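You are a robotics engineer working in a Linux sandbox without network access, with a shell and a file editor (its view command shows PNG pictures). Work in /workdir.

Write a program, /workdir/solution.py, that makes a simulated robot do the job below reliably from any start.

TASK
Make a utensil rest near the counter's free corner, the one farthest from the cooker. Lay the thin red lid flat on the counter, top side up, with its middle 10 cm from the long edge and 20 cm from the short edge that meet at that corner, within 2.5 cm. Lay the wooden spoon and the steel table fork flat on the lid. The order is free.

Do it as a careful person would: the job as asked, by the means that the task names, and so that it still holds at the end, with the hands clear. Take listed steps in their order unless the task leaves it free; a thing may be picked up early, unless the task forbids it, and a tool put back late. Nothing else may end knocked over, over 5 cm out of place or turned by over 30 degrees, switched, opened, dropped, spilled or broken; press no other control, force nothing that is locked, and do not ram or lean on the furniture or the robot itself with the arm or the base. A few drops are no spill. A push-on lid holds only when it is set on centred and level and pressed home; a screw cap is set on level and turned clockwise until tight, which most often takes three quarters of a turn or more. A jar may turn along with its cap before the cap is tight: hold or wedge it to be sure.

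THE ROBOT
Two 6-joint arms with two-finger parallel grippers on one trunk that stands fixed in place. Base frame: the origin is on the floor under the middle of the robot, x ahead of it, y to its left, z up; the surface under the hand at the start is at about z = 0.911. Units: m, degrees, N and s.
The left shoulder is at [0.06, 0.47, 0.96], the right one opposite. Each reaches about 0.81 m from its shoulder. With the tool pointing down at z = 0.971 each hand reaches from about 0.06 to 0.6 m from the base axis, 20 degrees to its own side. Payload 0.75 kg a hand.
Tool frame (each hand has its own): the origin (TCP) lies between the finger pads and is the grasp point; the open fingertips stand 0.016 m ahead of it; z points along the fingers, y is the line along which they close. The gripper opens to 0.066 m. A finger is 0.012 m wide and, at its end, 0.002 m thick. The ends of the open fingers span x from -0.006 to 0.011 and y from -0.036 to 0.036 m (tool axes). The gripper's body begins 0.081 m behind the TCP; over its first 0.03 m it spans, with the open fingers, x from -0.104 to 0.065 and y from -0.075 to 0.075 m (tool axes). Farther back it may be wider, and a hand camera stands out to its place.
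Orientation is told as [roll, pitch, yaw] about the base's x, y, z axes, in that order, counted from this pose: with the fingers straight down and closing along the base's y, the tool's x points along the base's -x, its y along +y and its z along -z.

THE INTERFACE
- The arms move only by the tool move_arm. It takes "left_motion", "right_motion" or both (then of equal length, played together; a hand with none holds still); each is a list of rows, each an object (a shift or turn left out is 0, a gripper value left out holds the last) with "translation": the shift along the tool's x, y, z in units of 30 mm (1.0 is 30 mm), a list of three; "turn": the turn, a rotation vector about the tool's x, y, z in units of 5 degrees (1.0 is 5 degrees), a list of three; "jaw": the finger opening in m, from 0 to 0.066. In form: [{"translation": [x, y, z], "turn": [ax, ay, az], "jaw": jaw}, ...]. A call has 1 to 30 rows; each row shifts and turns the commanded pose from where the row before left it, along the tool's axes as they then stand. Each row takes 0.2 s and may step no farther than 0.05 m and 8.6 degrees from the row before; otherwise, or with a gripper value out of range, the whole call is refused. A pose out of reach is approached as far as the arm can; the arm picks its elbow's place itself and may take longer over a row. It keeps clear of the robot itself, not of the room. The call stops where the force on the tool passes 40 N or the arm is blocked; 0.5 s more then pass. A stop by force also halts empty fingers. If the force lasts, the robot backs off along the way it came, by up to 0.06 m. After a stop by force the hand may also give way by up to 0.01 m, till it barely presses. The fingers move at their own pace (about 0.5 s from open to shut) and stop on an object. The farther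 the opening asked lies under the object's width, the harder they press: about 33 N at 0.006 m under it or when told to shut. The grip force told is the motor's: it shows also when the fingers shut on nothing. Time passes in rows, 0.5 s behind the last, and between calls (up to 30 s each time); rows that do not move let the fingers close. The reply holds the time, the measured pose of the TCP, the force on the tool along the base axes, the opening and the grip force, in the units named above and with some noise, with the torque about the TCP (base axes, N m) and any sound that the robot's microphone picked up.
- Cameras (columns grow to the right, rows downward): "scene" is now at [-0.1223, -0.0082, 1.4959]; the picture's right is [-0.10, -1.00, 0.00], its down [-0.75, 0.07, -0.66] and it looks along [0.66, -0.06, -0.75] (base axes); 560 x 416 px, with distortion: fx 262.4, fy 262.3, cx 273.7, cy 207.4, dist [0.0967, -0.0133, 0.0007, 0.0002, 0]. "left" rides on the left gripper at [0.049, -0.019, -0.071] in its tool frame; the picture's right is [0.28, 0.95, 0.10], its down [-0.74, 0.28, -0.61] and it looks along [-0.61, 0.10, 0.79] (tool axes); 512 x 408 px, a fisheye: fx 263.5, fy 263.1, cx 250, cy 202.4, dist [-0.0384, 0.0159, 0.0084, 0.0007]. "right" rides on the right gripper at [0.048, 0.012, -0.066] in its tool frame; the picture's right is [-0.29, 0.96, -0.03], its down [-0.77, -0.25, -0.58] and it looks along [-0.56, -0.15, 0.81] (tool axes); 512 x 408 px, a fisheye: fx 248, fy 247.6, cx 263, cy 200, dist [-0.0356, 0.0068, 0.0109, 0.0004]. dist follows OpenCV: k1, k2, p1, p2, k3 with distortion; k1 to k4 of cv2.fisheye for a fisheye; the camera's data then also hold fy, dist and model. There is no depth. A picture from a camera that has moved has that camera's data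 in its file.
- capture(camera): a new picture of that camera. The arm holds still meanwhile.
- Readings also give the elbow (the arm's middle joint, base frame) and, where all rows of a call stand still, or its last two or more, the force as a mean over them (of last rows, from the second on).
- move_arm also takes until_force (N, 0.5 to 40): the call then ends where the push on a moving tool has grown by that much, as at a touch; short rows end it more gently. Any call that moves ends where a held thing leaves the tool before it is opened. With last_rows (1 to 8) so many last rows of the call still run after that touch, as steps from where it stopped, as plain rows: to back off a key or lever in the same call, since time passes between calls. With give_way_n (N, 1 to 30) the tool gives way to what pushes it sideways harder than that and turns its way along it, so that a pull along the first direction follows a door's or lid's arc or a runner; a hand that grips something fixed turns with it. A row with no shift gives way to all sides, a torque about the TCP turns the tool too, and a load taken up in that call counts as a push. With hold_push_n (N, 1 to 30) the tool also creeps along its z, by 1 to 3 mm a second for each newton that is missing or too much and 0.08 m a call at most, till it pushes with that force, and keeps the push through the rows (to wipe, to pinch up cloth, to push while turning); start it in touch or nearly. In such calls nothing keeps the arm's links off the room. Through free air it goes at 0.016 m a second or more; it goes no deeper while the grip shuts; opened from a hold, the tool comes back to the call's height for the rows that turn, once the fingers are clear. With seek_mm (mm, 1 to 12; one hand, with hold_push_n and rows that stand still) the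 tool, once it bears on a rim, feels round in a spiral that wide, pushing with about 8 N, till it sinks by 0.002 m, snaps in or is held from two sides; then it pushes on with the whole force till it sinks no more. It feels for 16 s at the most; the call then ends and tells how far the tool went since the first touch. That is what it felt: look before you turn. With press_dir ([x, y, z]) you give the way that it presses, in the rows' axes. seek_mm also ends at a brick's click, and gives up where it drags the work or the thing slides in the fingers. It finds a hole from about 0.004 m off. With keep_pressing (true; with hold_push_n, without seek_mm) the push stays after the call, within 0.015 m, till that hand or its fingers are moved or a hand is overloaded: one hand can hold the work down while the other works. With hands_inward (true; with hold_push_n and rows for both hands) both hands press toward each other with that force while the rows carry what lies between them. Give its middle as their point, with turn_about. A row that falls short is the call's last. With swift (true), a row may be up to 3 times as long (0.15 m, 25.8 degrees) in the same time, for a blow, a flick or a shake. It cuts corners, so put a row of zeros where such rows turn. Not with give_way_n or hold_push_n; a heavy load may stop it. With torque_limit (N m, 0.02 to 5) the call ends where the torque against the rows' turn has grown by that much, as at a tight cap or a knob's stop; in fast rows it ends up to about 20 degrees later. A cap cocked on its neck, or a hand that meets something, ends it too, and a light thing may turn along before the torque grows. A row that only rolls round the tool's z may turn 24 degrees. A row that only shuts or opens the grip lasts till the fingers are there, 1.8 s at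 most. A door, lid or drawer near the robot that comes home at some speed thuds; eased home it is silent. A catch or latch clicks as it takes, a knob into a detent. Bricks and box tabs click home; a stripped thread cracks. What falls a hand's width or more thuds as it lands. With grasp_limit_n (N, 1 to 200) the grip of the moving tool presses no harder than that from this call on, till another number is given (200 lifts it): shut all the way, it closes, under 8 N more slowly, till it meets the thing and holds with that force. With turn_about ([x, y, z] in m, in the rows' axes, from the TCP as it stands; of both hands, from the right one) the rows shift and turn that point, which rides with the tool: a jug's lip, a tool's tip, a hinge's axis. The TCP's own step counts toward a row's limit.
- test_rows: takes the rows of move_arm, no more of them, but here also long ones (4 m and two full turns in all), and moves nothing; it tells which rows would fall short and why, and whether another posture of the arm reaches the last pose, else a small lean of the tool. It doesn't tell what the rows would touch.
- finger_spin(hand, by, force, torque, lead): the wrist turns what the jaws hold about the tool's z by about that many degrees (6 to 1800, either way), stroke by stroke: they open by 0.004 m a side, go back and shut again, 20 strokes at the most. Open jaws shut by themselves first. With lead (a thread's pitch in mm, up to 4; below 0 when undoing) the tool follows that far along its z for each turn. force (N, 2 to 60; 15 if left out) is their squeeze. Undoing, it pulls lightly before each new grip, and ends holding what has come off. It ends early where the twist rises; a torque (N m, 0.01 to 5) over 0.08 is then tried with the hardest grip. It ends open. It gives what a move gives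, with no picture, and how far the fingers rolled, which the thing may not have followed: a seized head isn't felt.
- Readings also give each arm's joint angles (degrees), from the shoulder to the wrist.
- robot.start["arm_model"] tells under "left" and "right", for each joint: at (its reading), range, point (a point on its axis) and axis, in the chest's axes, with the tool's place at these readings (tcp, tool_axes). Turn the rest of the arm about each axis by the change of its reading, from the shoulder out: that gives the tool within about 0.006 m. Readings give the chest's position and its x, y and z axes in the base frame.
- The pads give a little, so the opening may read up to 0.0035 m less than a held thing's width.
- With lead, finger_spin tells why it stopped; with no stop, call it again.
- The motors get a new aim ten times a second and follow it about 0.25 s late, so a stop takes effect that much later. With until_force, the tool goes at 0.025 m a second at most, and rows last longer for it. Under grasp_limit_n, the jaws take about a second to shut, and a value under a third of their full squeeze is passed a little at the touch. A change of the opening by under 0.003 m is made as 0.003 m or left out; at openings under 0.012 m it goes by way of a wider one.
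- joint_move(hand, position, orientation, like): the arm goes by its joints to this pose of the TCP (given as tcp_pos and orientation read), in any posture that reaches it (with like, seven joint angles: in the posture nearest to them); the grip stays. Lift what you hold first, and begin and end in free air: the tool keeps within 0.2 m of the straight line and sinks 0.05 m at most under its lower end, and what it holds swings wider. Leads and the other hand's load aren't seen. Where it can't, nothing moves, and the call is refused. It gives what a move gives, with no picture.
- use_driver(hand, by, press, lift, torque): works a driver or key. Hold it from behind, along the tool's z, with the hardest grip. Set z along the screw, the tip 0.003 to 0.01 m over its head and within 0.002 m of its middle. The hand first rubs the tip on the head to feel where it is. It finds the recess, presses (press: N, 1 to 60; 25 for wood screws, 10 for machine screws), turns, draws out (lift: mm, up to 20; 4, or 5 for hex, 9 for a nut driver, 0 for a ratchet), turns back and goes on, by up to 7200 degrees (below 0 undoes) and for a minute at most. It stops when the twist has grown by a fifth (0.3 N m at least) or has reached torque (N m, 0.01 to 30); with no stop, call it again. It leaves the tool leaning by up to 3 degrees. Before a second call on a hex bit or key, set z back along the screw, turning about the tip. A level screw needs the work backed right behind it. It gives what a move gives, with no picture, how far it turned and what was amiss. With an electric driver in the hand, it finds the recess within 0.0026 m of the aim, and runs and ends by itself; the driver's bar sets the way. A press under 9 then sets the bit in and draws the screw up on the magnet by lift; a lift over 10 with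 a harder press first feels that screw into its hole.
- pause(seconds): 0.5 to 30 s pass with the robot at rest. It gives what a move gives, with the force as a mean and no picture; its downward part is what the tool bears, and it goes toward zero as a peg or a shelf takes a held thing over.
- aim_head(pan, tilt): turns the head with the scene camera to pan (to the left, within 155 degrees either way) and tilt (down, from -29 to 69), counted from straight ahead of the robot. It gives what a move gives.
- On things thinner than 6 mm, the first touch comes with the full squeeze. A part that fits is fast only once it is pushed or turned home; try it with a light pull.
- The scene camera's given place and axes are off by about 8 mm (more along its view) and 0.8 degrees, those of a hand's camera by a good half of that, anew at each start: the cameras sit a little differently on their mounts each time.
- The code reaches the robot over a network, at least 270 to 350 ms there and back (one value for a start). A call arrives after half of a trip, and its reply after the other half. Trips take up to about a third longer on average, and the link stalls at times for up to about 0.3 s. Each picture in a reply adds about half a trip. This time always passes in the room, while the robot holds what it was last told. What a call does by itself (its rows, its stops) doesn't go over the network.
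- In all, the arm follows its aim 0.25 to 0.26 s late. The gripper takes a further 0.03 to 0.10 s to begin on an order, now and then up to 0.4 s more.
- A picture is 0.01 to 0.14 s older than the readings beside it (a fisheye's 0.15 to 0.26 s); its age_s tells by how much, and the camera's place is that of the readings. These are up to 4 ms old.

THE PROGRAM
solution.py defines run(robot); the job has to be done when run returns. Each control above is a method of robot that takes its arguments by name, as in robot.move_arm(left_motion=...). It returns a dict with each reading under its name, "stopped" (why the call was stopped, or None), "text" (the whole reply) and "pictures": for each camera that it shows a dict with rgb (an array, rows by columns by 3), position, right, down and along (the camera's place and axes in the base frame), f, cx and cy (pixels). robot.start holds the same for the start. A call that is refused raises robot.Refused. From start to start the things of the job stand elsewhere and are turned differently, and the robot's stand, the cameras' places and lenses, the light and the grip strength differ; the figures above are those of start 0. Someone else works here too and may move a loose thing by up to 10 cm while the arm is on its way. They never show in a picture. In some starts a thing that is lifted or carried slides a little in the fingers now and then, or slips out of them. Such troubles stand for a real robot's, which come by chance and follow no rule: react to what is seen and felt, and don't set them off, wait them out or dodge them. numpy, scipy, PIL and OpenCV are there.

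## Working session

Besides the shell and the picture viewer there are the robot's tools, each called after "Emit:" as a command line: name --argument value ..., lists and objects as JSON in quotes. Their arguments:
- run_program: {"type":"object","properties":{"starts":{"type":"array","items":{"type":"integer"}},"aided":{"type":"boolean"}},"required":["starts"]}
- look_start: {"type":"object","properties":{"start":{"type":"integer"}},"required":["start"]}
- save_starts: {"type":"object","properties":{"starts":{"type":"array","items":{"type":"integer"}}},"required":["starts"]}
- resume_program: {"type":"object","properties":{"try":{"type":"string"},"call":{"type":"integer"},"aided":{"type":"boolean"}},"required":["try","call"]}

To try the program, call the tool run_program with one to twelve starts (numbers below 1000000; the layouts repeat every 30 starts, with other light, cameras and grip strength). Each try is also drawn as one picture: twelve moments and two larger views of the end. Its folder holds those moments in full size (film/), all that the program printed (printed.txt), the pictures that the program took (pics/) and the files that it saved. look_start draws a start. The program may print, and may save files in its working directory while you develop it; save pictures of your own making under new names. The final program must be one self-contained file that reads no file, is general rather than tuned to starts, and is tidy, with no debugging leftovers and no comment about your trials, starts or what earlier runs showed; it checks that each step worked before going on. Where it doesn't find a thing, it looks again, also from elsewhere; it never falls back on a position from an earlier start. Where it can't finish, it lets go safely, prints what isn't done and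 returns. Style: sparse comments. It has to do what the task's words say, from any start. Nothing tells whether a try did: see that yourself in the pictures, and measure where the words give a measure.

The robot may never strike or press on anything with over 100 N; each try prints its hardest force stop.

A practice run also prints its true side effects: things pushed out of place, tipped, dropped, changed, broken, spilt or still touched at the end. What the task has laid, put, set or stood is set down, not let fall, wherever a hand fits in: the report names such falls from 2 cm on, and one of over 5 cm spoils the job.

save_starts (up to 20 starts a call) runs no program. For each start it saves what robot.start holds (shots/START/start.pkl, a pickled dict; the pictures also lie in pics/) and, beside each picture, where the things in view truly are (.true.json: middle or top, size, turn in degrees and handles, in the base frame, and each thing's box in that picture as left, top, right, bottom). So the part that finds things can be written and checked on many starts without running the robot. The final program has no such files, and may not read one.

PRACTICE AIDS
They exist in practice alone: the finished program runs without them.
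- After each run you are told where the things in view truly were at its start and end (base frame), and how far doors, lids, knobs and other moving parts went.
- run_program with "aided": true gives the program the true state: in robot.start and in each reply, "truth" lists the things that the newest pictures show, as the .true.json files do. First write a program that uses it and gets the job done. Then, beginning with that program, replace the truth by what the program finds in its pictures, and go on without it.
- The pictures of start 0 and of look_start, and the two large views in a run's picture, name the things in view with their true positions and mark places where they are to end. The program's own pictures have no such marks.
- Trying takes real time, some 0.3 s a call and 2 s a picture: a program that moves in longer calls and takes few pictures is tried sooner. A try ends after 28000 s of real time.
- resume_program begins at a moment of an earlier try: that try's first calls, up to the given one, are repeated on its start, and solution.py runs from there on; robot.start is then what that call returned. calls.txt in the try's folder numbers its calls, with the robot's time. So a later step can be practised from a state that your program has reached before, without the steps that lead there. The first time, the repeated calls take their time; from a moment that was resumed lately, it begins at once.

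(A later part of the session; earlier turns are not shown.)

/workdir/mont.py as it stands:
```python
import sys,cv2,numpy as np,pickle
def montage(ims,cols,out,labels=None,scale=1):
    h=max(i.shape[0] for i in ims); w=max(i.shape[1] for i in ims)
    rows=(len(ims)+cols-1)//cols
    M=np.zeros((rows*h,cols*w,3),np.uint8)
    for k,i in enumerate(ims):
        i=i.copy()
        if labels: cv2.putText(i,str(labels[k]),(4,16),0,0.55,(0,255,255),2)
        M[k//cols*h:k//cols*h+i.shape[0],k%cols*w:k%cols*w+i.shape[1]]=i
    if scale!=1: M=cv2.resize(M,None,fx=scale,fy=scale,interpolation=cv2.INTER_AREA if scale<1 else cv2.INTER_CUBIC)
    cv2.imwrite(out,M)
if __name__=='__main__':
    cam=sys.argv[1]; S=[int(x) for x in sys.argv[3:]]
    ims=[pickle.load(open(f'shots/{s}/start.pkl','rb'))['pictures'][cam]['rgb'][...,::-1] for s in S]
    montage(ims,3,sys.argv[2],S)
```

```bash
cd /workdir && cat src/d_plan.py src/e_job.py src/z_debug.py dev/off.py
```

```text
# ---------------------------------------------------------------- planning

LID_FLOOR = 0.023
LID_TOP = 0.027
FINGERS = np.array([(x, side * y, z) for side in (-1, 1) for x, y, z in
                    [(0, 0.018, TIP), (0, 0.024, -0.01), (-0.012, 0.034, -0.04), (0.012, 0.034, -0.04)]])
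BODY = np.array([(x, y, -0.081) for x in (-0.104, -0.06, -0.02, 0.02, 0.065) for y in np.linspace(-0.075, 0.075, 5)]
                + [(0.05, y, -0.055) for y in (-0.02, 0.02)])
HAND = np.r_[FINGERS, BODY]


class Terrain:
    """Heights above the counter."""
    GRID = Grid([0.1, -1.25], [1.1, 1.25], 0.005)

    def __init__(self, heights=None):
        self.heights = np.zeros(self.GRID.shape, np.float32) if heights is None else heights

    @classmethod
    def from_scene(cls, finder, corner, without):
        """As high as things can be that stand on the counter and fill the cluttered pixels."""
        low, tall = (mask.astype(np.float32) for mask in finder.clutter(without))
        terrain, standing = cls(), on_counter(corner, cls.GRID.points(0), 0.06)
        for z in np.arange(0, 0.18, 0.01):
            standing &= finder.view.flatten(low if z < 0.055 else tall, cls.GRID, finder.counter + z) > 0.3
            terrain.heights[standing] = z + 0.012
        return terrain.widened(0.01)

    @classmethod
    def footprint(cls, shape, spot):
        mask = np.zeros(cls.GRID.shape, np.uint8)
        outline = spot.to_world(shape.outline * spot.size)
        return cv2.fillPoly(mask, [np.round(cls.GRID.index(outline)[:, ::-1]).astype(np.int32)], 1) > 0

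    def plus(self, things):
        heights = self.heights
        for shape, spot in things:
            along = spot.to_local(self.GRID.points(0))[..., 0]
            top = spot.lift + 0.004 + np.interp(along, shape.rows[:, 0], shape.rows[:, 2])
            heights = np.maximum(heights, self.footprint(shape, spot) * top)
        return Terrain(heights.astype(np.float32))

    def widened(self, margin):
        size = 2 * round(margin / self.GRID.cell) + 1
        return Terrain(cv2.dilate(self.heights, cv2.getStructuringElement(cv2.MORPH_ELLIPSE, (size, size))))

    def at(self, points):
        index = np.clip(np.round(self.GRID.index(points)).astype(int), 0, np.array(self.GRID.shape) - 1)
        return self.heights[index[..., 0], index[..., 1]]


class Grasps:
    """The ways to hold a thing: tool poses in its frame, and what each costs."""

    def __init__(self, holds, floor, jaw, rolls):
        self.floor, self.jaw = floor, jaw
        found = []
        for (x, y, yaw, cost), flip, pitch, roll in itertools.product(holds, (0, np.pi), range(-42, 43, 6), rolls):
            R = rot_z(yaw + flip) @ rot_x(np.radians(roll)) @ rot_y(np.radians(pitch)) @ DOWNWARD
            p = np.array([x, y, 0.0]) - 0.008 * R[:, 2]
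            p[2] += floor - lowest_tip(p, R, jaw)
            if (p + BODY @ R.T)[:, 2].min() > floor + 0.016:
                found.append((p, R, cost + (pitch / 30) ** 2 + (roll / 10) ** 2, roll == 0))
        self.points, self.turns, self.costs, self.level = (np.array(column) for column in zip(*found))

    def pose(self, spot, counter, which=slice(None)):
        heading = rot_z(spot.yaw)
        return self.points[which] @ heading.T + [*spot.xy, counter + spot.lift], heading @ self.turns[which]


GRASPS = {
    LID: Grasps([(x, y, 0, (x / 0.045) ** 2) for x in (-0.04, -0.02, 0, 0.02, 0.04) for y in (-0.044, 0.044)]
                + [(x, 0, np.pi / 2, 1.2) for x in (-0.078, 0.078)], LID_FLOOR, 0.05, [0]),
    SPOON: Grasps([(s, 0, 0, ((s - 0.02) / 0.08) ** 2) for s in np.arange(-0.12, 0.05, 0.02)],
                  0.0, 0.032, range(-21, 22, 7)),
    FORK: Grasps([(s, 0, 0, ((s + 0.01) / 0.05) ** 2) for s in np.arange(-0.06, 0.01, 0.015)],
                 0.0, 0.03, range(-21, 22, 7)),
}

Move = collections.namedtuple('Move', 'cost shape arm grasp target')


class Planner:
    """Chooses arm, grasp and stopover for bringing one thing to one of its targets."""
    STOPOVER = 2.5

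    def __init__(self, shape, terrain, counter, corner):
        self.shape, self.grasps, self.counter, self.corner = shape, GRASPS[shape], counter, corner
        self.terrain = terrain

    def reach_costs(self, arm, spot):
        """For each grasp: how hard it is for the arm to hold the thing at the spot."""
        p, R = self.grasps.pose(spot, self.counter)
        slack = np.minimum(arm.slack(p, R), arm.slack(p + 0.035 * UP, R))
        costs = np.where(slack > 2, 1.5 * ramp(slack, 16, 2) ** 2, np.inf)
        fit = slack > 2
        hand = p[fit, None] + HAND @ R[fit].transpose(0, 2, 1)
        room = hand[..., 2] - self.counter - self.terrain.at(hand) - np.where(HAND[:, 2] > -0.05, -0.006, 0.02)
        costs[fit] += 5 * ramp(-room.min(1), 0, 0.015)
        return costs

    def spins(self, arm, spot):
        q = arm.inverse(*self.grasps.pose(spot, self.counter))
        return q[:, 0] - q[:, 5]

    def options(self, arms, spot):
        return {arm: (self.reach_costs(arm, spot), self.spins(arm, spot)) for arm in arms}

    def link(self, first, second, target, final):
        """The cheapest move between two sets of options."""
        best = Move(np.inf, self.shape, None, None, target)
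        for arm in (arm for arm in first if arm in second):
            (here, spin), (there, end_spin) = first[arm], second[arm]
            costs = self.grasps.costs + here + there + 0.08 * (end_spin - spin) ** 2
            if final:
                costs = np.where(self.grasps.level, costs, np.inf)
            if costs.min() < best.cost:
                best = Move(costs.min(), self.shape, arm, costs.argmin(), target)
        return best

    def direct(self, arms, spot, targets):
        start = self.options(arms, spot)
        return min((self.link(start, self.options(arms, target), target, True) for target in targets),
                   key=lambda move: move.cost)

    def free_spots(self, taken, size):
        taken = taken.widened(0.02)
        outline = self.shape.outline * size
        points = np.r_[outline, outline[::4] / 2]
        yaws = np.radians(np.arange(0, 360, 30))
        for along, inward, yaw in itertools.product(np.arange(0.1, 0.9, 0.04), np.arange(0.07, 0.34, 0.035), yaws):
            spot = Spot(self.corner.to_world([along, inward]), self.corner.yaw + yaw, 0.0, size)
            covered = spot.to_world(points)
            if on_counter(self.corner, covered, 0.02).all() and not taken.at(covered).any():
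                yield spot

    def indirect(self, arms, spot, all_arms, targets, taken):
        """The first of the two moves that make the cheapest way over a free place on the counter."""
        start = self.options(arms, spot)
        ends = [self.options(all_arms, target) for target in targets]
        able = [[arm for arm in arms if np.isfinite(start[arm][0]).any()],
                [arm for arm in all_arms if any(np.isfinite(end[arm][0]).any() for end in ends)]]
        best = Move(np.inf, self.shape, None, None, None)
        if not all(able):
            return best

        def stretch(stop):
            return max(min(abs(np.linalg.norm(stop.xy - arm.shoulder[:2]) - 0.42) for arm in some) for some in able)

        for stop in sorted(self.free_spots(taken, spot.size), key=stretch)[:200]:
            middle = self.options(all_arms, stop)
            first = self.link(start, middle, stop, False)
            cost = first.cost + self.STOPOVER + np.linalg.norm(stop.xy - spot.xy)
            if cost < best.cost:
                cost += min(self.link(middle, end, None, True).cost for end in ends)
                if cost < best.cost:
                    best = first._replace(cost=cost)
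        return best


# ---------------------------------------------------------------- the job

ON_LID = 0.025
GOAL = (0.2, 0.1)
SURE = {LID: 0.45, SPOON: 0.5, FORK: 0.33}
HOVER = 0.04


def overlap(first, second, margin):
    """Whether two (shape, spot) come closer to each other than the margin."""
    (shape, spot), (other, other_spot) = first, second
    x, y = spot.to_local(other_spot.to_world(other.outline * other_spot.size)).T
    width = np.interp(x, shape.rows[:, 0], shape.rows[:, 1])
    return ((abs(x) < shape.rows[-1, 0] + margin) & (abs(y) < width + margin)).any()


class Job:
    def __init__(self, robot):
        self.robot = robot
        self.arms = [Arm(robot, side) for side in ('left', 'right')]
        self.calibration = Calibration(self.arms)
        self.pan = robot.start['head pan, tilt'][0]
        self.spots, self.hints = {}, {}
        self.scene = self.corner = None
        self.clutter = Terrain()

    @property
    def counter(self):
        return self.calibration.counter

    def terrain(self, *without):
        return self.clutter.plus(thing for thing in self.spots.items() if thing[0] not in without)

    # ------------------------------------------------------------ moving

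    def travel(self, arm, p, R, load=None, jaw=None):
        """Go to a pose, or as close above it as is clear. A load is carried low."""
        start = arm.wanted_pose()
        points, room = HAND, np.full(len(HAND), 0.006 if load else 0.02)
        if load:
            shape, grasp = load
            underside = shape.outline * [1, 1, 0]
            points = np.r_[points, (underside - GRASPS[shape].points[grasp]) @ GRASPS[shape].turns[grasp]]
            room = np.r_[room, np.full(len(underside), 0.012)]
        terrain = self.terrain(load and load[0]).widened(0.02)
        poses = arm.path(start, (p, R), 0.025 if load else 0.04)
        places = np.array([p + points @ R.T for p, R in poses])
        rise = np.maximum((terrain.at(places) + self.counter + room - places[..., 2]).max(1), 0)
        steps = abs(np.subtract.outer(*[np.arange(len(poses))] * 2))
        rise = (rise - 0.012 * np.maximum(steps - 1, 0)).max(1)
        lift = [(start[0] + z * UP, start[1]) for z in np.arange(rise[0], 0, -0.012)[::-1]]
        arm.trace(lift + [(p + z * UP, R) for (p, R), z in zip(poses, rise)], jaw, rest=1)

    def take_turn(self, arm, near):
        """Clear the other arm away and see that this one is calibrated."""
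        for other in self.arms:
            if other is not arm:
                other.park()
        if arm.parked:
            heading = arm.to_polar(np.append(near, 0), DOWNWARD)[0]
            self.travel(arm, *arm.from_polar([heading, 0.36, 1.12, 0, 0, 0]))
        if self.calibration.support(arm) < 3:
            self.calibrate(arm, near)

    def calibrate(self, arm, near):
        xy = Terrain.GRID.points(0)[..., :2]
        bare = on_counter(self.corner, xy) * (1 - 25 * self.terrain().heights)
        merit = blur(bare, 16) - 0.5 * np.linalg.norm(xy - near, axis=2)
        merit -= 5 * np.maximum(np.linalg.norm(xy - arm.shoulder[:2], axis=2) - 0.5, 0)
        target = xy.reshape(-1, 2)[merit.argmax()]
        heading, radius = arm.to_polar(np.append(target, 0), DOWNWARD)[:2]
        for n, (out, rise, lean, spin) in enumerate([(0, 0, 0, -80), (0, 0, 0, 0), (0.08, 0, 20, 80), (0, 0.02, 0, 45),
                                                     (0.06, 0.02, 20, -40), (0.04, 0.04, 10, 10)]):
            if n >= 3 and self.calibration.support(arm) >= 3:
                break
            self.travel(arm, *arm.from_polar([heading, min(radius, 0.47) + out, 1.05 + rise, 0,
                                              -np.radians(lean), np.radians(spin)]), jaw=WIDE)
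            self.snap(arm, learn=True)

    # ------------------------------------------------------------ looking

    def snap(self, arm, learn=False):
        view = View(self.robot.capture(camera=arm.side)['pictures'][arm.side], arm)
        if learn:
            self.calibration.add_view(view)
        return Finder(view, self.counter)

    def look(self, arm, xy, axis, distance=0.25):
        self.take_turn(arm, xy)
        terrain = self.terrain().widened(0.03)
        for p, R in arm.viewpoints(np.append(xy, self.counter), axis, distance):
            hand = p + HAND @ R.T
            if (hand[:, 2] - self.counter - terrain.at(hand)).min() > 0.02:
                self.travel(arm, p, R, jaw=WIDE)
                return self.snap(arm, learn=True)
        if distance > 0.4:
            raise Trouble(f'the {arm.side} hand cannot look there')
        return self.look(arm, xy, axis, distance + 0.06)

    def nearest_arm(self, xy):
        return min(self.arms, key=lambda arm: np.linalg.norm(arm.shoulder[:2] - xy) + 0.05 * arm.parked)

    def on_lid(self, xy):
        return LID in self.spots and (abs(self.spots[LID].to_local(xy)) < [0.09, 0.05]).all()

    def sight(self, finder, shape, centre, half, yaw=None, sure=1.0):
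        """Note where the thing lies if the view shows it near the centre."""
        found = finder.find(shape, centre, half, 0.0, yaw)
        if shape is not LID and LID in self.spots and np.linalg.norm(self.spots[LID].xy - centre) < np.max(half) + 0.1:
            found = [spot for spot in found + finder.find(shape, centre, half, ON_LID, yaw)
                     if self.on_lid(spot.xy) == bool(spot.lift)]
        found = [spot for spot in found if spot.score > sure * SURE[shape] and on_counter(self.corner, spot.xy, -0.02)]
        if found:
            self.spots[shape] = max(found, key=lambda spot: spot.score)
            self.spots[shape].arm = finder.view.arm
        return bool(found)

    def locate(self, arm, shape):
        """Measure the thing with the hand camera, and whatever else of the job lies in view."""
        spot = self.spots[shape]
        for twist, distance in ((0, 0.25), (0.9, 0.3)):
            finder = self.look(arm, spot.xy, spot.yaw + twist, distance)
            for other, known in list(self.spots.items()):
                if other is not shape:
                    self.sight(finder, other, known.xy, 0.035, known.yaw)
            if self.sight(finder, shape, spot.xy, 0.14):
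                return
        self.lose(shape, spot.xy)
        raise Trouble(f'the {shape.name} is not where it was')

    def lose(self, shape, xy):
        self.spots.pop(shape, None)
        self.hints[shape] = [Spot(xy, self.corner.yaw)]

    def survey(self):
        """Take in the whole counter with the scene camera."""
        for arm in self.arms:
            arm.park()
        for turned in (0, 25, -25, 50):
            self.robot.aim_head(pan=self.pan + turned, tilt=46)
            self.scene = Finder(View(self.robot.capture(camera='scene')['pictures']['scene']), self.counter)
            self.rough_corner = self.scene.find_corner(Spot([0.33, 0.2], -np.pi / 2), (0.95, 0.15), 14)
            if self.rough_corner.score > 0.3:
                break
        self.corner = self.corner or self.rough_corner
        for shape in (LID, SPOON):
            if shape not in self.spots:
                self.sight(self.scene, shape, self.corner.to_world([0.45, 0.26]), (0.28, 0.46), sure=1.1)
        self.map_clutter()

    def map_clutter(self):
        seen = [(shape, self.scene.find(shape, spot.xy, 0.04, spot.lift, spot.yaw, 1)[0])
                for shape, spot in self.spots.items()]
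        self.clutter = Terrain.from_scene(self.scene, self.rough_corner, seen)

    def search(self, shape):
        """Look with the hands wherever the scene picture suggests, then all over the counter."""
        def promise(spot):
            far = np.linalg.norm(spot.xy - self.nearest_arm(spot.xy).shoulder[:2])
            taken = any(overlap((shape, spot), thing, 0.0) for thing in self.spots.items())
            return spot.score - 2 * max(far - 0.72, 0) - 0.3 * taken - 0.4 * self.scene.runs_on(shape, spot)

        guesses = self.scene.find(shape, self.corner.to_world([0.45, 0.26]), (0.28, 0.46), count=12)
        places = self.hints.pop(shape, [])
        for guess in sorted(guesses, key=promise, reverse=True):
            if on_counter(self.corner, guess.xy, 0.03) and all(np.linalg.norm(guess.xy - p.xy) > 0.08 for p in places):
                places.append(guess)
        sweep = [Spot(self.corner.to_world([along, inward]), self.corner.yaw)
                 for along in (0.13, 0.35, 0.57, 0.79) for inward in (0.37, 0.14)]
        for place in places[:3] + sweep:
            try:
                finder = self.look(self.nearest_arm(place.xy), place.xy, place.yaw)
            except Trouble:
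                continue
            if self.sight(finder, shape, place.xy, 0.16):
                self.map_clutter()
                return
        raise Trouble(f'the {shape.name} was not found')

    def measure_corner(self, arm):
        for along, half in ((0.12, 0.07), (0.09, 0.11)):
            finder = self.look(arm, self.corner.to_world([along, 0.07]), self.corner.yaw, 0.3)
            corner = finder.find_corner(self.corner, (half, half), 6)
            if corner.score > 0.3:
                self.corner = corner
                self.corner.arm = arm
                return
        raise Trouble("the counter's corner is not clear to see")

    # ------------------------------------------------------------ handling

    def pick(self, arm, shape, grasp):
        grasps = GRASPS[shape]
        spot = self.spots[shape]
        p, R = grasps.pose(spot, self.counter, grasp)
        self.travel(arm, p + HOVER * UP, R, jaw=WIDE)
        if not self.sight(self.snap(arm), shape, spot.xy, 0.02, spot.yaw, sure=0.9):
            raise Trouble(f'the {shape.name} has moved')
        p, R = grasps.pose(self.spots[shape], self.counter, grasp)
        arm.move(p + 0.02 * UP, R, 0.015, jaw=grasps.jaw)
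        arm.settle()
        arm.move(p + 0.003 * UP, R, 0.015)
        arm.press([{}] * 10)
        if abs(arm.pose()[0][2] - p[2]) < 0.004 and not grasps.floor + spot.lift:
            self.calibration.add_touch(arm)
        if shape is LID:
            arm.press([{'jaw': 0.0}] + [{}] * 3, 3)
        else:
            arm.grip(0.0)
        if not arm.holding():
            raise Trouble(f'the fingers missed the {shape.name}')

    def bring(self, arm, shape, grasp, target):
        p, R = GRASPS[shape].pose(target, self.counter, grasp)
        self.travel(arm, p + 0.018 * UP, R, load=(shape, grasp))

    def set_down(self, arm, shape, grasp, target):
        p, R = GRASPS[shape].pose(target, self.counter, grasp)
        arm.move(p + 0.012 * UP, R, 0.01)
        arm.settle()
        arm.move(p, R, 0.005)
        arm.settle(0.003, 1)
        self.spots[shape] = target

    def let_go(self, arm):
        arm.grip(min(arm.gap() + 0.016, WIDE))
        p, R = arm.wanted_pose()
        arm.move(p + 0.03 * UP - 0.03 * R[:, 2], R, 0.02)

    def transfer(self, move):
        _, shape, arm, grasp, target = move
        try:
            self.pick(arm, shape, grasp)
            p, R = arm.wanted_pose()
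            arm.move(p + 0.022 * UP, R, 0.008)
            arm.settle(0.003)
            self.bring(arm, shape, grasp, target)
            if target.lift:
                lid = self.spots[LID]
                if self.sight(self.snap(arm), LID, lid.xy, 0.03, lid.yaw, sure=0.9):
                    now = self.spots[LID]
                    target = Spot(now.to_world(lid.to_local(target.xy)), target.yaw + now.yaw - lid.yaw, ON_LID)
            self.set_down(arm, shape, grasp, target)
        finally:
            self.let_go(arm)


import pickle, time
LOG=[]
import builtins
DBG=None
def dprint(*a,**k): builtins.print(*a,**k,file=DBG)
class Spy:
    def __init__(s,r): s.r=r; s.start=r.start; s.Refused=r.Refused; s.truth={}; LOG.append(('start',{},r.start)); s.see(r.start); s.t=0
    def see(s,r):
        for t in r.get('truth') or []: s.truth[t['name']]=t
    def __getattr__(s,n):
        def f(**k):
            r=getattr(s.r,n)(**k); LOG.append((n,k,r)); s.see(r); s.t=r.get('clock',s.t); return r
        return f
def show(a,tag,target=None):
    p,R=a.pose(); pa,Ra=target or a.aimed_pose(); r=a.reply; h=a.side
    dprint(f"[{len(LOG)-1}] {tag} t={r['clock']:.0f} {h}",np.round(p,4),'err',np.round((p-pa)*1000,1),np.round(np.degrees(rotation_vector(R@Ra.T)),1),'F',r[h+'_force'],'gap',r[h+'_finger_gap'])
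def showcal(c):
    x=c.values(); g=np.linalg.norm(c.misfits(x),axis=1)
    for n,a in enumerate(c.arms):
        if any(v.arm is a for v in c.views): dprint('  cal',a.side,np.round(np.degrees(a.offsets),1),np.round(a.mount_error[:3]*1000,1),np.round(np.degrees(a.mount_error[3:]),1),end='')
    dprint(' z',round(c.counter,4),'pairs',len(c.pairs),'n',len(g),'med',np.round(np.median(g),2) if len(g) else '','in',np.round((g<2).mean(),2) if len(g) else '')
def run(robot):
    global DBG
    DBG=open('dbg.txt','w')
    try: main(Spy(robot))
    finally: DBG.close(); pickle.dump(LOG,open('log.pkl','wb'))
import sys,pickle,time,glob,os
sys.path.insert(0,'/workdir')
from mont import montage
for f_ in sorted(glob.glob('/workdir/src/[a-y]_*.py'))+['/workdir/src/z_debug.py']: exec(compile(open(f_).read(),f_,'exec'))
def load(run_,calib=True,skip=()):
    L=pickle.load(open(f'/workdir/runs/{run_}/log.pkl','rb'))
    class R_: start=L[0][2]
    arms=[Arm(R_,s) for s in('left','right')]; cal=Calibration(arms); V=[]; T={}; last=L[0][2]
    for i,(n,k,r) in enumerate(L):
        T=dict(T)
        for t in r.get('truth') or []: T[t['name']]=t
        if 'left_tcp_pos' in r: last=r
        if n=='capture':
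            c=k['camera']; v=View(r['pictures'][c],None if c=='scene' else arms[c=='right']); v.truth=T; v.i=i; v.cam=c; v.last=last; v.seen={t['name'] for t in r.get('truth') or []}; V.append(v)
            if calib and c!='scene' and last[c+'_finger_gap']>0.06 and i not in skip and last[c+'_joint angles'][3]>20: cal.add_view(v)
    return arms,cal,V
def bgr(x): return np.clip(x,0,255).astype(np.uint8)[...,::-1].copy()
def plane(v,o,eu,ev,nu,nv,res):
    P=np.array(o)+(np.arange(nv)-nv/2)[:,None,None]*res*np.array(ev)+(np.arange(nu)-nu/2)[None,:,None]*res*np.array(eu)
    im=bgr(cv2.remap(v.rgb,*v.project(P),cv2.INTER_CUBIC))
    s=int(round(0.01/res)); im[nv//2%s::s,nu//2%s::s]=(255,0,0); im[nv//2,::3]=(0,255,0); im[::3,nu//2]=(0,255,0)
    return im
def dataset(sel=None):
    D=pickle.load(open('/workdir/dev/cache.pkl','rb'))
    for run_,d in D.items():
        if sel and int(run_.split('start')[1]) not in sel: continue
        if 'laminate counter' not in d['T']: continue
        arms,cal,V=load(run_,False); cal.assign(d['x'])
        for v in V: v.tag=d['tags'][v.i]
        cal.views=[v for v in V if v.arm]
        yield int(run_.split('start')[1]),arms,cal,V,d['T']
def true_corner(T):
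    c=T['laminate counter']; u=direction(np.radians(c['yaw'])); v=np.array([-u[1],u[0]])
    return np.array(c['top'][:2])-0.80*u-0.39*v,np.radians(c['yaw']),c['top'][2]
NAMES={'lid':'lid','spoon':'wooden spoon','fork':'fork'}
def draw(im,v,shape,spot,counter,col=(0,255,0),k=1):
    P=np.c_[spot.to_world(shape.outline*spot.size),counter+spot.lift+shape.outline[:,2]]
    for a,b in zip(*v.project(P)):
        a,b=int(round((a+.5)*k-.5)),int(round((b+.5)*k-.5))
        if 0<=a<im.shape[1] and 0<=b<im.shape[0]: im[b,a]=col
def err(shape,spot,t):
    ts=Spot(t['centre'],np.radians(t['yaw'])); d=ts.to_local(spot.xy)*1000
    return np.r_[d,np.degrees(wrap(spot.yaw-ts.yaw,np.pi if shape is LID else 2*np.pi))]
def crop(v,img,shape,spot,counter,nu=460,nv=150,res=0.0008):
    y=spot.yaw; z=counter+spot.lift+shape.outline[:,2].mean(); c=np.r_[spot.xy,z]
    P=c+(np.arange(nv)-nv/2)[:,None,None]*res*np.r_[direction(y-np.pi/2),0]+(np.arange(nu)-nu/2)[None,:,None]*res*np.r_[direction(y),0]
    im=bgr(cv2.remap(img,*v.project(P),cv2.INTER_LINEAR))
    Q=np.c_[spot.to_world(shape.outline*spot.size),counter+spot.lift+shape.outline[:,2]]; o=v.pose()[0]
    Q=o+(Q-o)*((z-o[2])/(Q[:,2]-o[2]))[:,None]
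    for a,b in spot.to_local(Q)/res:
        a,b=int(round(nu/2+a)),int(round(nv/2-b))
        if 0<=a<nu and 0<=b<nv: im[b,a]=(0,255,0)
    return im
```

```bash
cd /workdir && ls runs shots v && cat dev/e7.py dev/e8.py && cat summ.py last.py mont.py && cat shots/0/pics/*scene*.true.json 2>/dev/null | head -120
```

```text
runs:
004_start0
005_start0
006_start0
007_start0
008_start0
009_start0
009_start11
009_start8
010_start14
010_start24
011_start14
011_start24
012_start61
012_start62
012_start63
012_start64
012_start65
012_start66
012_start67
012_start68
012_start69
012_start70
012_start71
012_start72
013_start73
013_start74
013_start75
013_start76
013_start77
013_start79
013_start80
013_start81
013_start84
013_start85
013_start87
013_start88

shots:
0
1
10
11
12
13
14
15
16
17
18
19
20
21
22
23
24
25
26
27
28
29
3
30
31
32
33
34
35
36
37
38
39
4
5
6
7
8
9

v:
a.png
b.png
c.png

def tool(yaw,pitch=0,roll=0): return rot_z(yaw)@rot_y(pitch)@rot_x(roll)@DOWNWARD
def main(robot):
    arms=[Arm(robot,s) for s in('left','right')]; cal=Calibration(arms); A=arms[0]
    for a in arms: a.park(); show(a,'park')
    robot.aim_head(pan=15,tilt=48); robot.capture(camera='scene')
    def look(p,R,add=True):
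        print('slack',round(A.slack(p,R),1),end=' ')
        A.move(p,R,rest=1); v=View(robot.capture(camera='left')['pictures']['left'],A); show(A,'look')
        if add: cal.add_view(v); showcal(cal)
    def at(t,R,z): 
        p=np.r_[t[:2],0]-TIP*R[:,2]; p[2]+=z-lowest_tip(p,R,0.03); return p
    T=robot.truth
    for hd,r,t,sp in((-20,0.45,0,0),(-20,0.45,0,80),(-15,0.55,20,-70)):
        look(*A.from_polar([np.radians(hd),r,1.04,0,-np.radians(t),np.radians(sp)]))
    for n in T: print(T[n])
    lid=T['lid']; lc=np.array(lid['centre']); ly=np.radians(lid['yaw'])
    for name,s,side in(('wooden spoon',0.02,0.018),('fork',-0.015,-0.02)):
        o=T[name]; c=np.array(o['centre']); y=np.radians(o['yaw']); best=None
        for flip in(0,np.pi):
          for pit in range(-40,41,5):
            R=tool(y+flip,np.radians(pit)); p=at(c[:2]+s*direction(y),R,cal.counter)
            if A.slack(p+[0,0,0.05],R)<3: continue
            for f2 in(0,np.pi):
                R2=tool(ly+f2+flip,np.radians(pit)); p2=at(lc[:2]+side*direction(ly+np.pi/2)+(s-(0.015 if 'spoon' in name else 0))*direction(ly+f2),R2,cal.counter+0.027)
                if A.slack(p2+[0,0,0.04],R2)<3: continue
                cost=abs(pit)+3*abs(A.to_polar(p,R)[5])+3*abs(A.to_polar(p2,R2)[5])
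                if best is None or cost<best[0]: best=(cost,p,R,p2,R2,pit,flip,f2)
        cost,p,R,p2,R2,pit,flip,f2=best; print(name,pit,flip,f2)
        # close-ups
        for sp in(0,75,-75):
            cp=A.to_polar(p,R); r=min(cp[1]-0.05,0.5); look(*A.from_polar([cp[0],r,0.99,0,-np.radians(10),np.radians(sp)]))
        A.move(p+[0,0,0.06],R); look(p+[0,0,0.045],R)
        A.move(p+[0,0,0.003],R,step=0.015,jaw=0.04); show(A,'low'); A.press([{}]*10); show(A,'touch')
        print('touch resid mm',round(1000*(lowest_tip(*A.pose(),A.gap())-cal.counter),1)); cal.add_touch(A); showcal(cal)
        robot.capture(camera='left')
        A.grip(0.0); show(A,'shut'); held=A.pose(); robot.capture(camera='left')
        A.move(held[0]+[0,0,0.065],R,step=0.02); show(A,'lift'); robot.capture(camera='left'); print(robot.truth[name])
        p2[2]=held[0][2]+0.027
        A.move(p2+[0,0,0.035],R2,step=0.03); show(A,'over'); A.settle(p2+[0,0,0.03],R2); show(A,'settled',(p2+[0,0,0.03],R2))
        robot.capture(camera='left'); print(robot.truth[name])
        A.move(p2+[0,0,0.002],R2,step=0.01); show(A,'down'); A.settle(p2+[0,0,0.002],R2,within=0.002); show(A,'settled',(p2,R2))
        robot.capture(camera='left'); print(robot.truth[name])
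        A.grip(A.gap()+0.012); show(A,'open'); A.move(p2+[0,0,0.08],R2,step=0.02); A.grip(WIDE); robot.capture(camera='left'); print(robot.truth[name],robot.truth['lid'])
    for sp in(0,75,-75):
        cp=A.to_polar(np.r_[lc[:2],1],R2); look(*A.from_polar([cp[0],cp[1]-0.04,1.03,0,0,np.radians(sp)]))
    A.park(); robot.capture(camera='scene')

def main(robot):
    arms=[Arm(robot,s) for s in('left','right')]; cal=Calibration(arms)
    for a in arms: a.park()
    robot.capture(camera='scene'); T=robot.truth
    lid=np.array(T['lid']['centre'])
    def corner():
        if 'laminate counter' not in T: return lid[:2]+[-0.08,0.53],direction(-np.pi/2),direction(0)
        c=T['laminate counter']; u=direction(np.radians(c['yaw'])); v=np.array([-u[1],u[0]])
        return np.array(c['top'][:2])-0.78*u-0.37*v,u,v
    k,u,v=corner(); mid=(k+lid[:2])/2+[0.12+0.1,0]
    robot.aim_head(pan=np.degrees(np.arctan2(mid[1],mid[0])),tilt=42); robot.capture(camera='scene'); robot.capture(camera='scene')
    k,u,v=corner()
    jobs=[(n,np.array(T[n]['centre'][:2]),np.radians(T[n]['yaw']),0.25) for n in('lid','wooden spoon','fork')]+[('corner',k+0.12*u+0.07*v,np.arctan2(u[1],u[0]),0.3)]
    for A in arms:
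        mine=[j for j in jobs if min(arms,key=lambda a:np.linalg.norm(a.shoulder[:2]-j[1])) is A]
        if not mine: continue
        def look(p,R,tag):
            A.move(p,R,rest=1); vw=View(robot.capture(camera=A.side)['pictures'][A.side],A); LOG[-1][1]['tag']=tag; cal.add_view(vw); show(A,tag); showcal(cal)
        hd,r=A.to_polar(np.r_[mine[0][1],0],DOWNWARD)[:2]; r=min(r,0.47)
        A.move(*A.from_polar([hd,0.3,1.12,0,0,0]))
        for dr,t,sp in((0,0,-80),(0,0,0),(0.08,20,80)):
            look(*A.from_polar([hd,r+dr,1.05,0,-np.radians(t),np.radians(sp)]),'cal')
        for n,xy,ax,d in mine:
            P=A.viewpoints(np.r_[xy,cal.counter],ax,d)
            if not P: dprint('NO VIEW',n); continue
            dprint(np.round(A.to_polar(*P[0]),2)); look(*P[0],n)
        A.park()
import json,glob,pickle,numpy as np,os
for s in sorted(int(x) for x in os.listdir('shots')):
    f=f'shots/{s}/pics/000_scene.true.json'
    if not os.path.exists(f): continue
    T={}
    for c in ['left','right','scene']:
        for t in json.load(open(f'shots/{s}/pics/000_{c}.true.json'))['things']: T[t['name']]=t
    d=pickle.load(open(f'shots/{s}/start.pkl','rb'))
    print(s,d['head pan, tilt'],d['left_tcp_pos'],d['right_tcp_pos'], 'f',d['pictures']['scene']['f'], np.round(d['pictures']['scene']['position'],2))
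    if 'laminate counter' in T:
        c=T['laminate counter']; y=np.radians(c['yaw']); u=np.array([np.cos(y),np.sin(y)]); v=np.array([-u[1],u[0]])
        cs=[np.array(c['top'][:2])+a*u*c['size'][0]/2+b*v*c['size'][1]/2 for a in(-1,1) for b in(-1,1)]
        print('     counter',c['top'],c['size'],c['yaw'],[tuple(np.round(k,3).tolist()) for k in cs])
    for n,t in T.items():
        if n in('laminate counter','pepper mill head'): continue
        print('    ',n,t.get('centre',t.get('top')),t.get('size'),t.get('yaw'),t.get('tilt'),t.get('foot_top_z'))
import cv2,glob,sys
from mont import montage
d=sys.argv[1]; F=sorted(glob.glob(f'runs/{d}*/pics/*.png'))
sel=eval('F['+sys.argv[2]+']')
montage([cv2.imread(f) for f in sel],int(sys.argv[3]) if len(sys.argv)>3 else 3,'v/a.png',[f.split('/')[-1][:-4] for f in sel],float(sys.argv[4]) if len(sys.argv)>4 else 1)
import sys,cv2,numpy as np,pickle
def montage(ims,cols,out,labels=None,scale=1):
    h=max(i.shape[0] for i in ims); w=max(i.shape[1] for i in ims)
    rows=(len(ims)+cols-1)//cols
    M=np.zeros((rows*h,cols*w,3),np.uint8)
    for k,i in enumerate(ims):
        i=i.copy()
        if labels: cv2.putText(i,str(labels[k]),(4,16),0,0.55,(0,255,255),2)
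        M[k//cols*h:k//cols*h+i.shape[0],k%cols*w:k%cols*w+i.shape[1]]=i
    if scale!=1: M=cv2.resize(M,None,fx=scale,fy=scale,interpolation=cv2.INTER_AREA if scale<1 else cv2.INTER_CUBIC)
    cv2.imwrite(out,M)
if __name__=='__main__':
    cam=sys.argv[1]; S=[int(x) for x in sys.argv[3:]]
    ims=[pickle.load(open(f'shots/{s}/start.pkl','rb'))['pictures'][cam]['rgb'][...,::-1] for s in S]
    montage(ims,3,sys.argv[2],S)
{"time_s": 0.0, "things": [{"name": "lid", "centre": [0.414, -0.203, 0.929], "size": [0.17, 0.098, 0.017], "yaw": -86.0, "tilt": 0, "foot_top_z": [0.921, 0.938], "box": [290, 177, 350, 207]}, {"name": "laminate counter", "top": [0.715, -0.423, 0.911], "size": [1.56, 0.74], "yaw": -85.0, "box": [116, 35, 573, 263]}, {"name": "wooden spoon", "centre": [0.516, -0.101, 0.919], "size": [0.299, 0.048, 0.016], "yaw": -74.0, "tilt": 0, "foot_top_z": [0.911, 0.927], "handles": [[0.5, -0.044, 0.917]], "box": [238, 159, 323, 187]}, {"name": "fork", "centre": [0.515, 0.205, 0.922], "size": [0.199, 0.026, 0.022], "yaw": 66.0, "tilt": 0, "foot_top_z": [0.911, 0.933], "handles": [[0.504, 0.179, 0.918]], "box": [191, 180, 207, 187]}, {"name": "pepper mill head", "centre": [0.594, -0.477, 1.054], "handles": [[0.594, -0.477, 1.053]], "moves": "turns", "axis": [0.0, 0.0, -1.0], "pivot": [0.594, -0.477, 1.05], "now": 0.0, "shut_open": [0.0, 360.0]}, {"name": "pepper mill", "centre": [0.594, -0.477, 0.97], "size": [0.056, 0.056, 0.119], "yaw": -69.0, "tilt": 0, "foot_top_z": [0.911, 1.03], "box": [377, 127, 404, 158]}]}
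```

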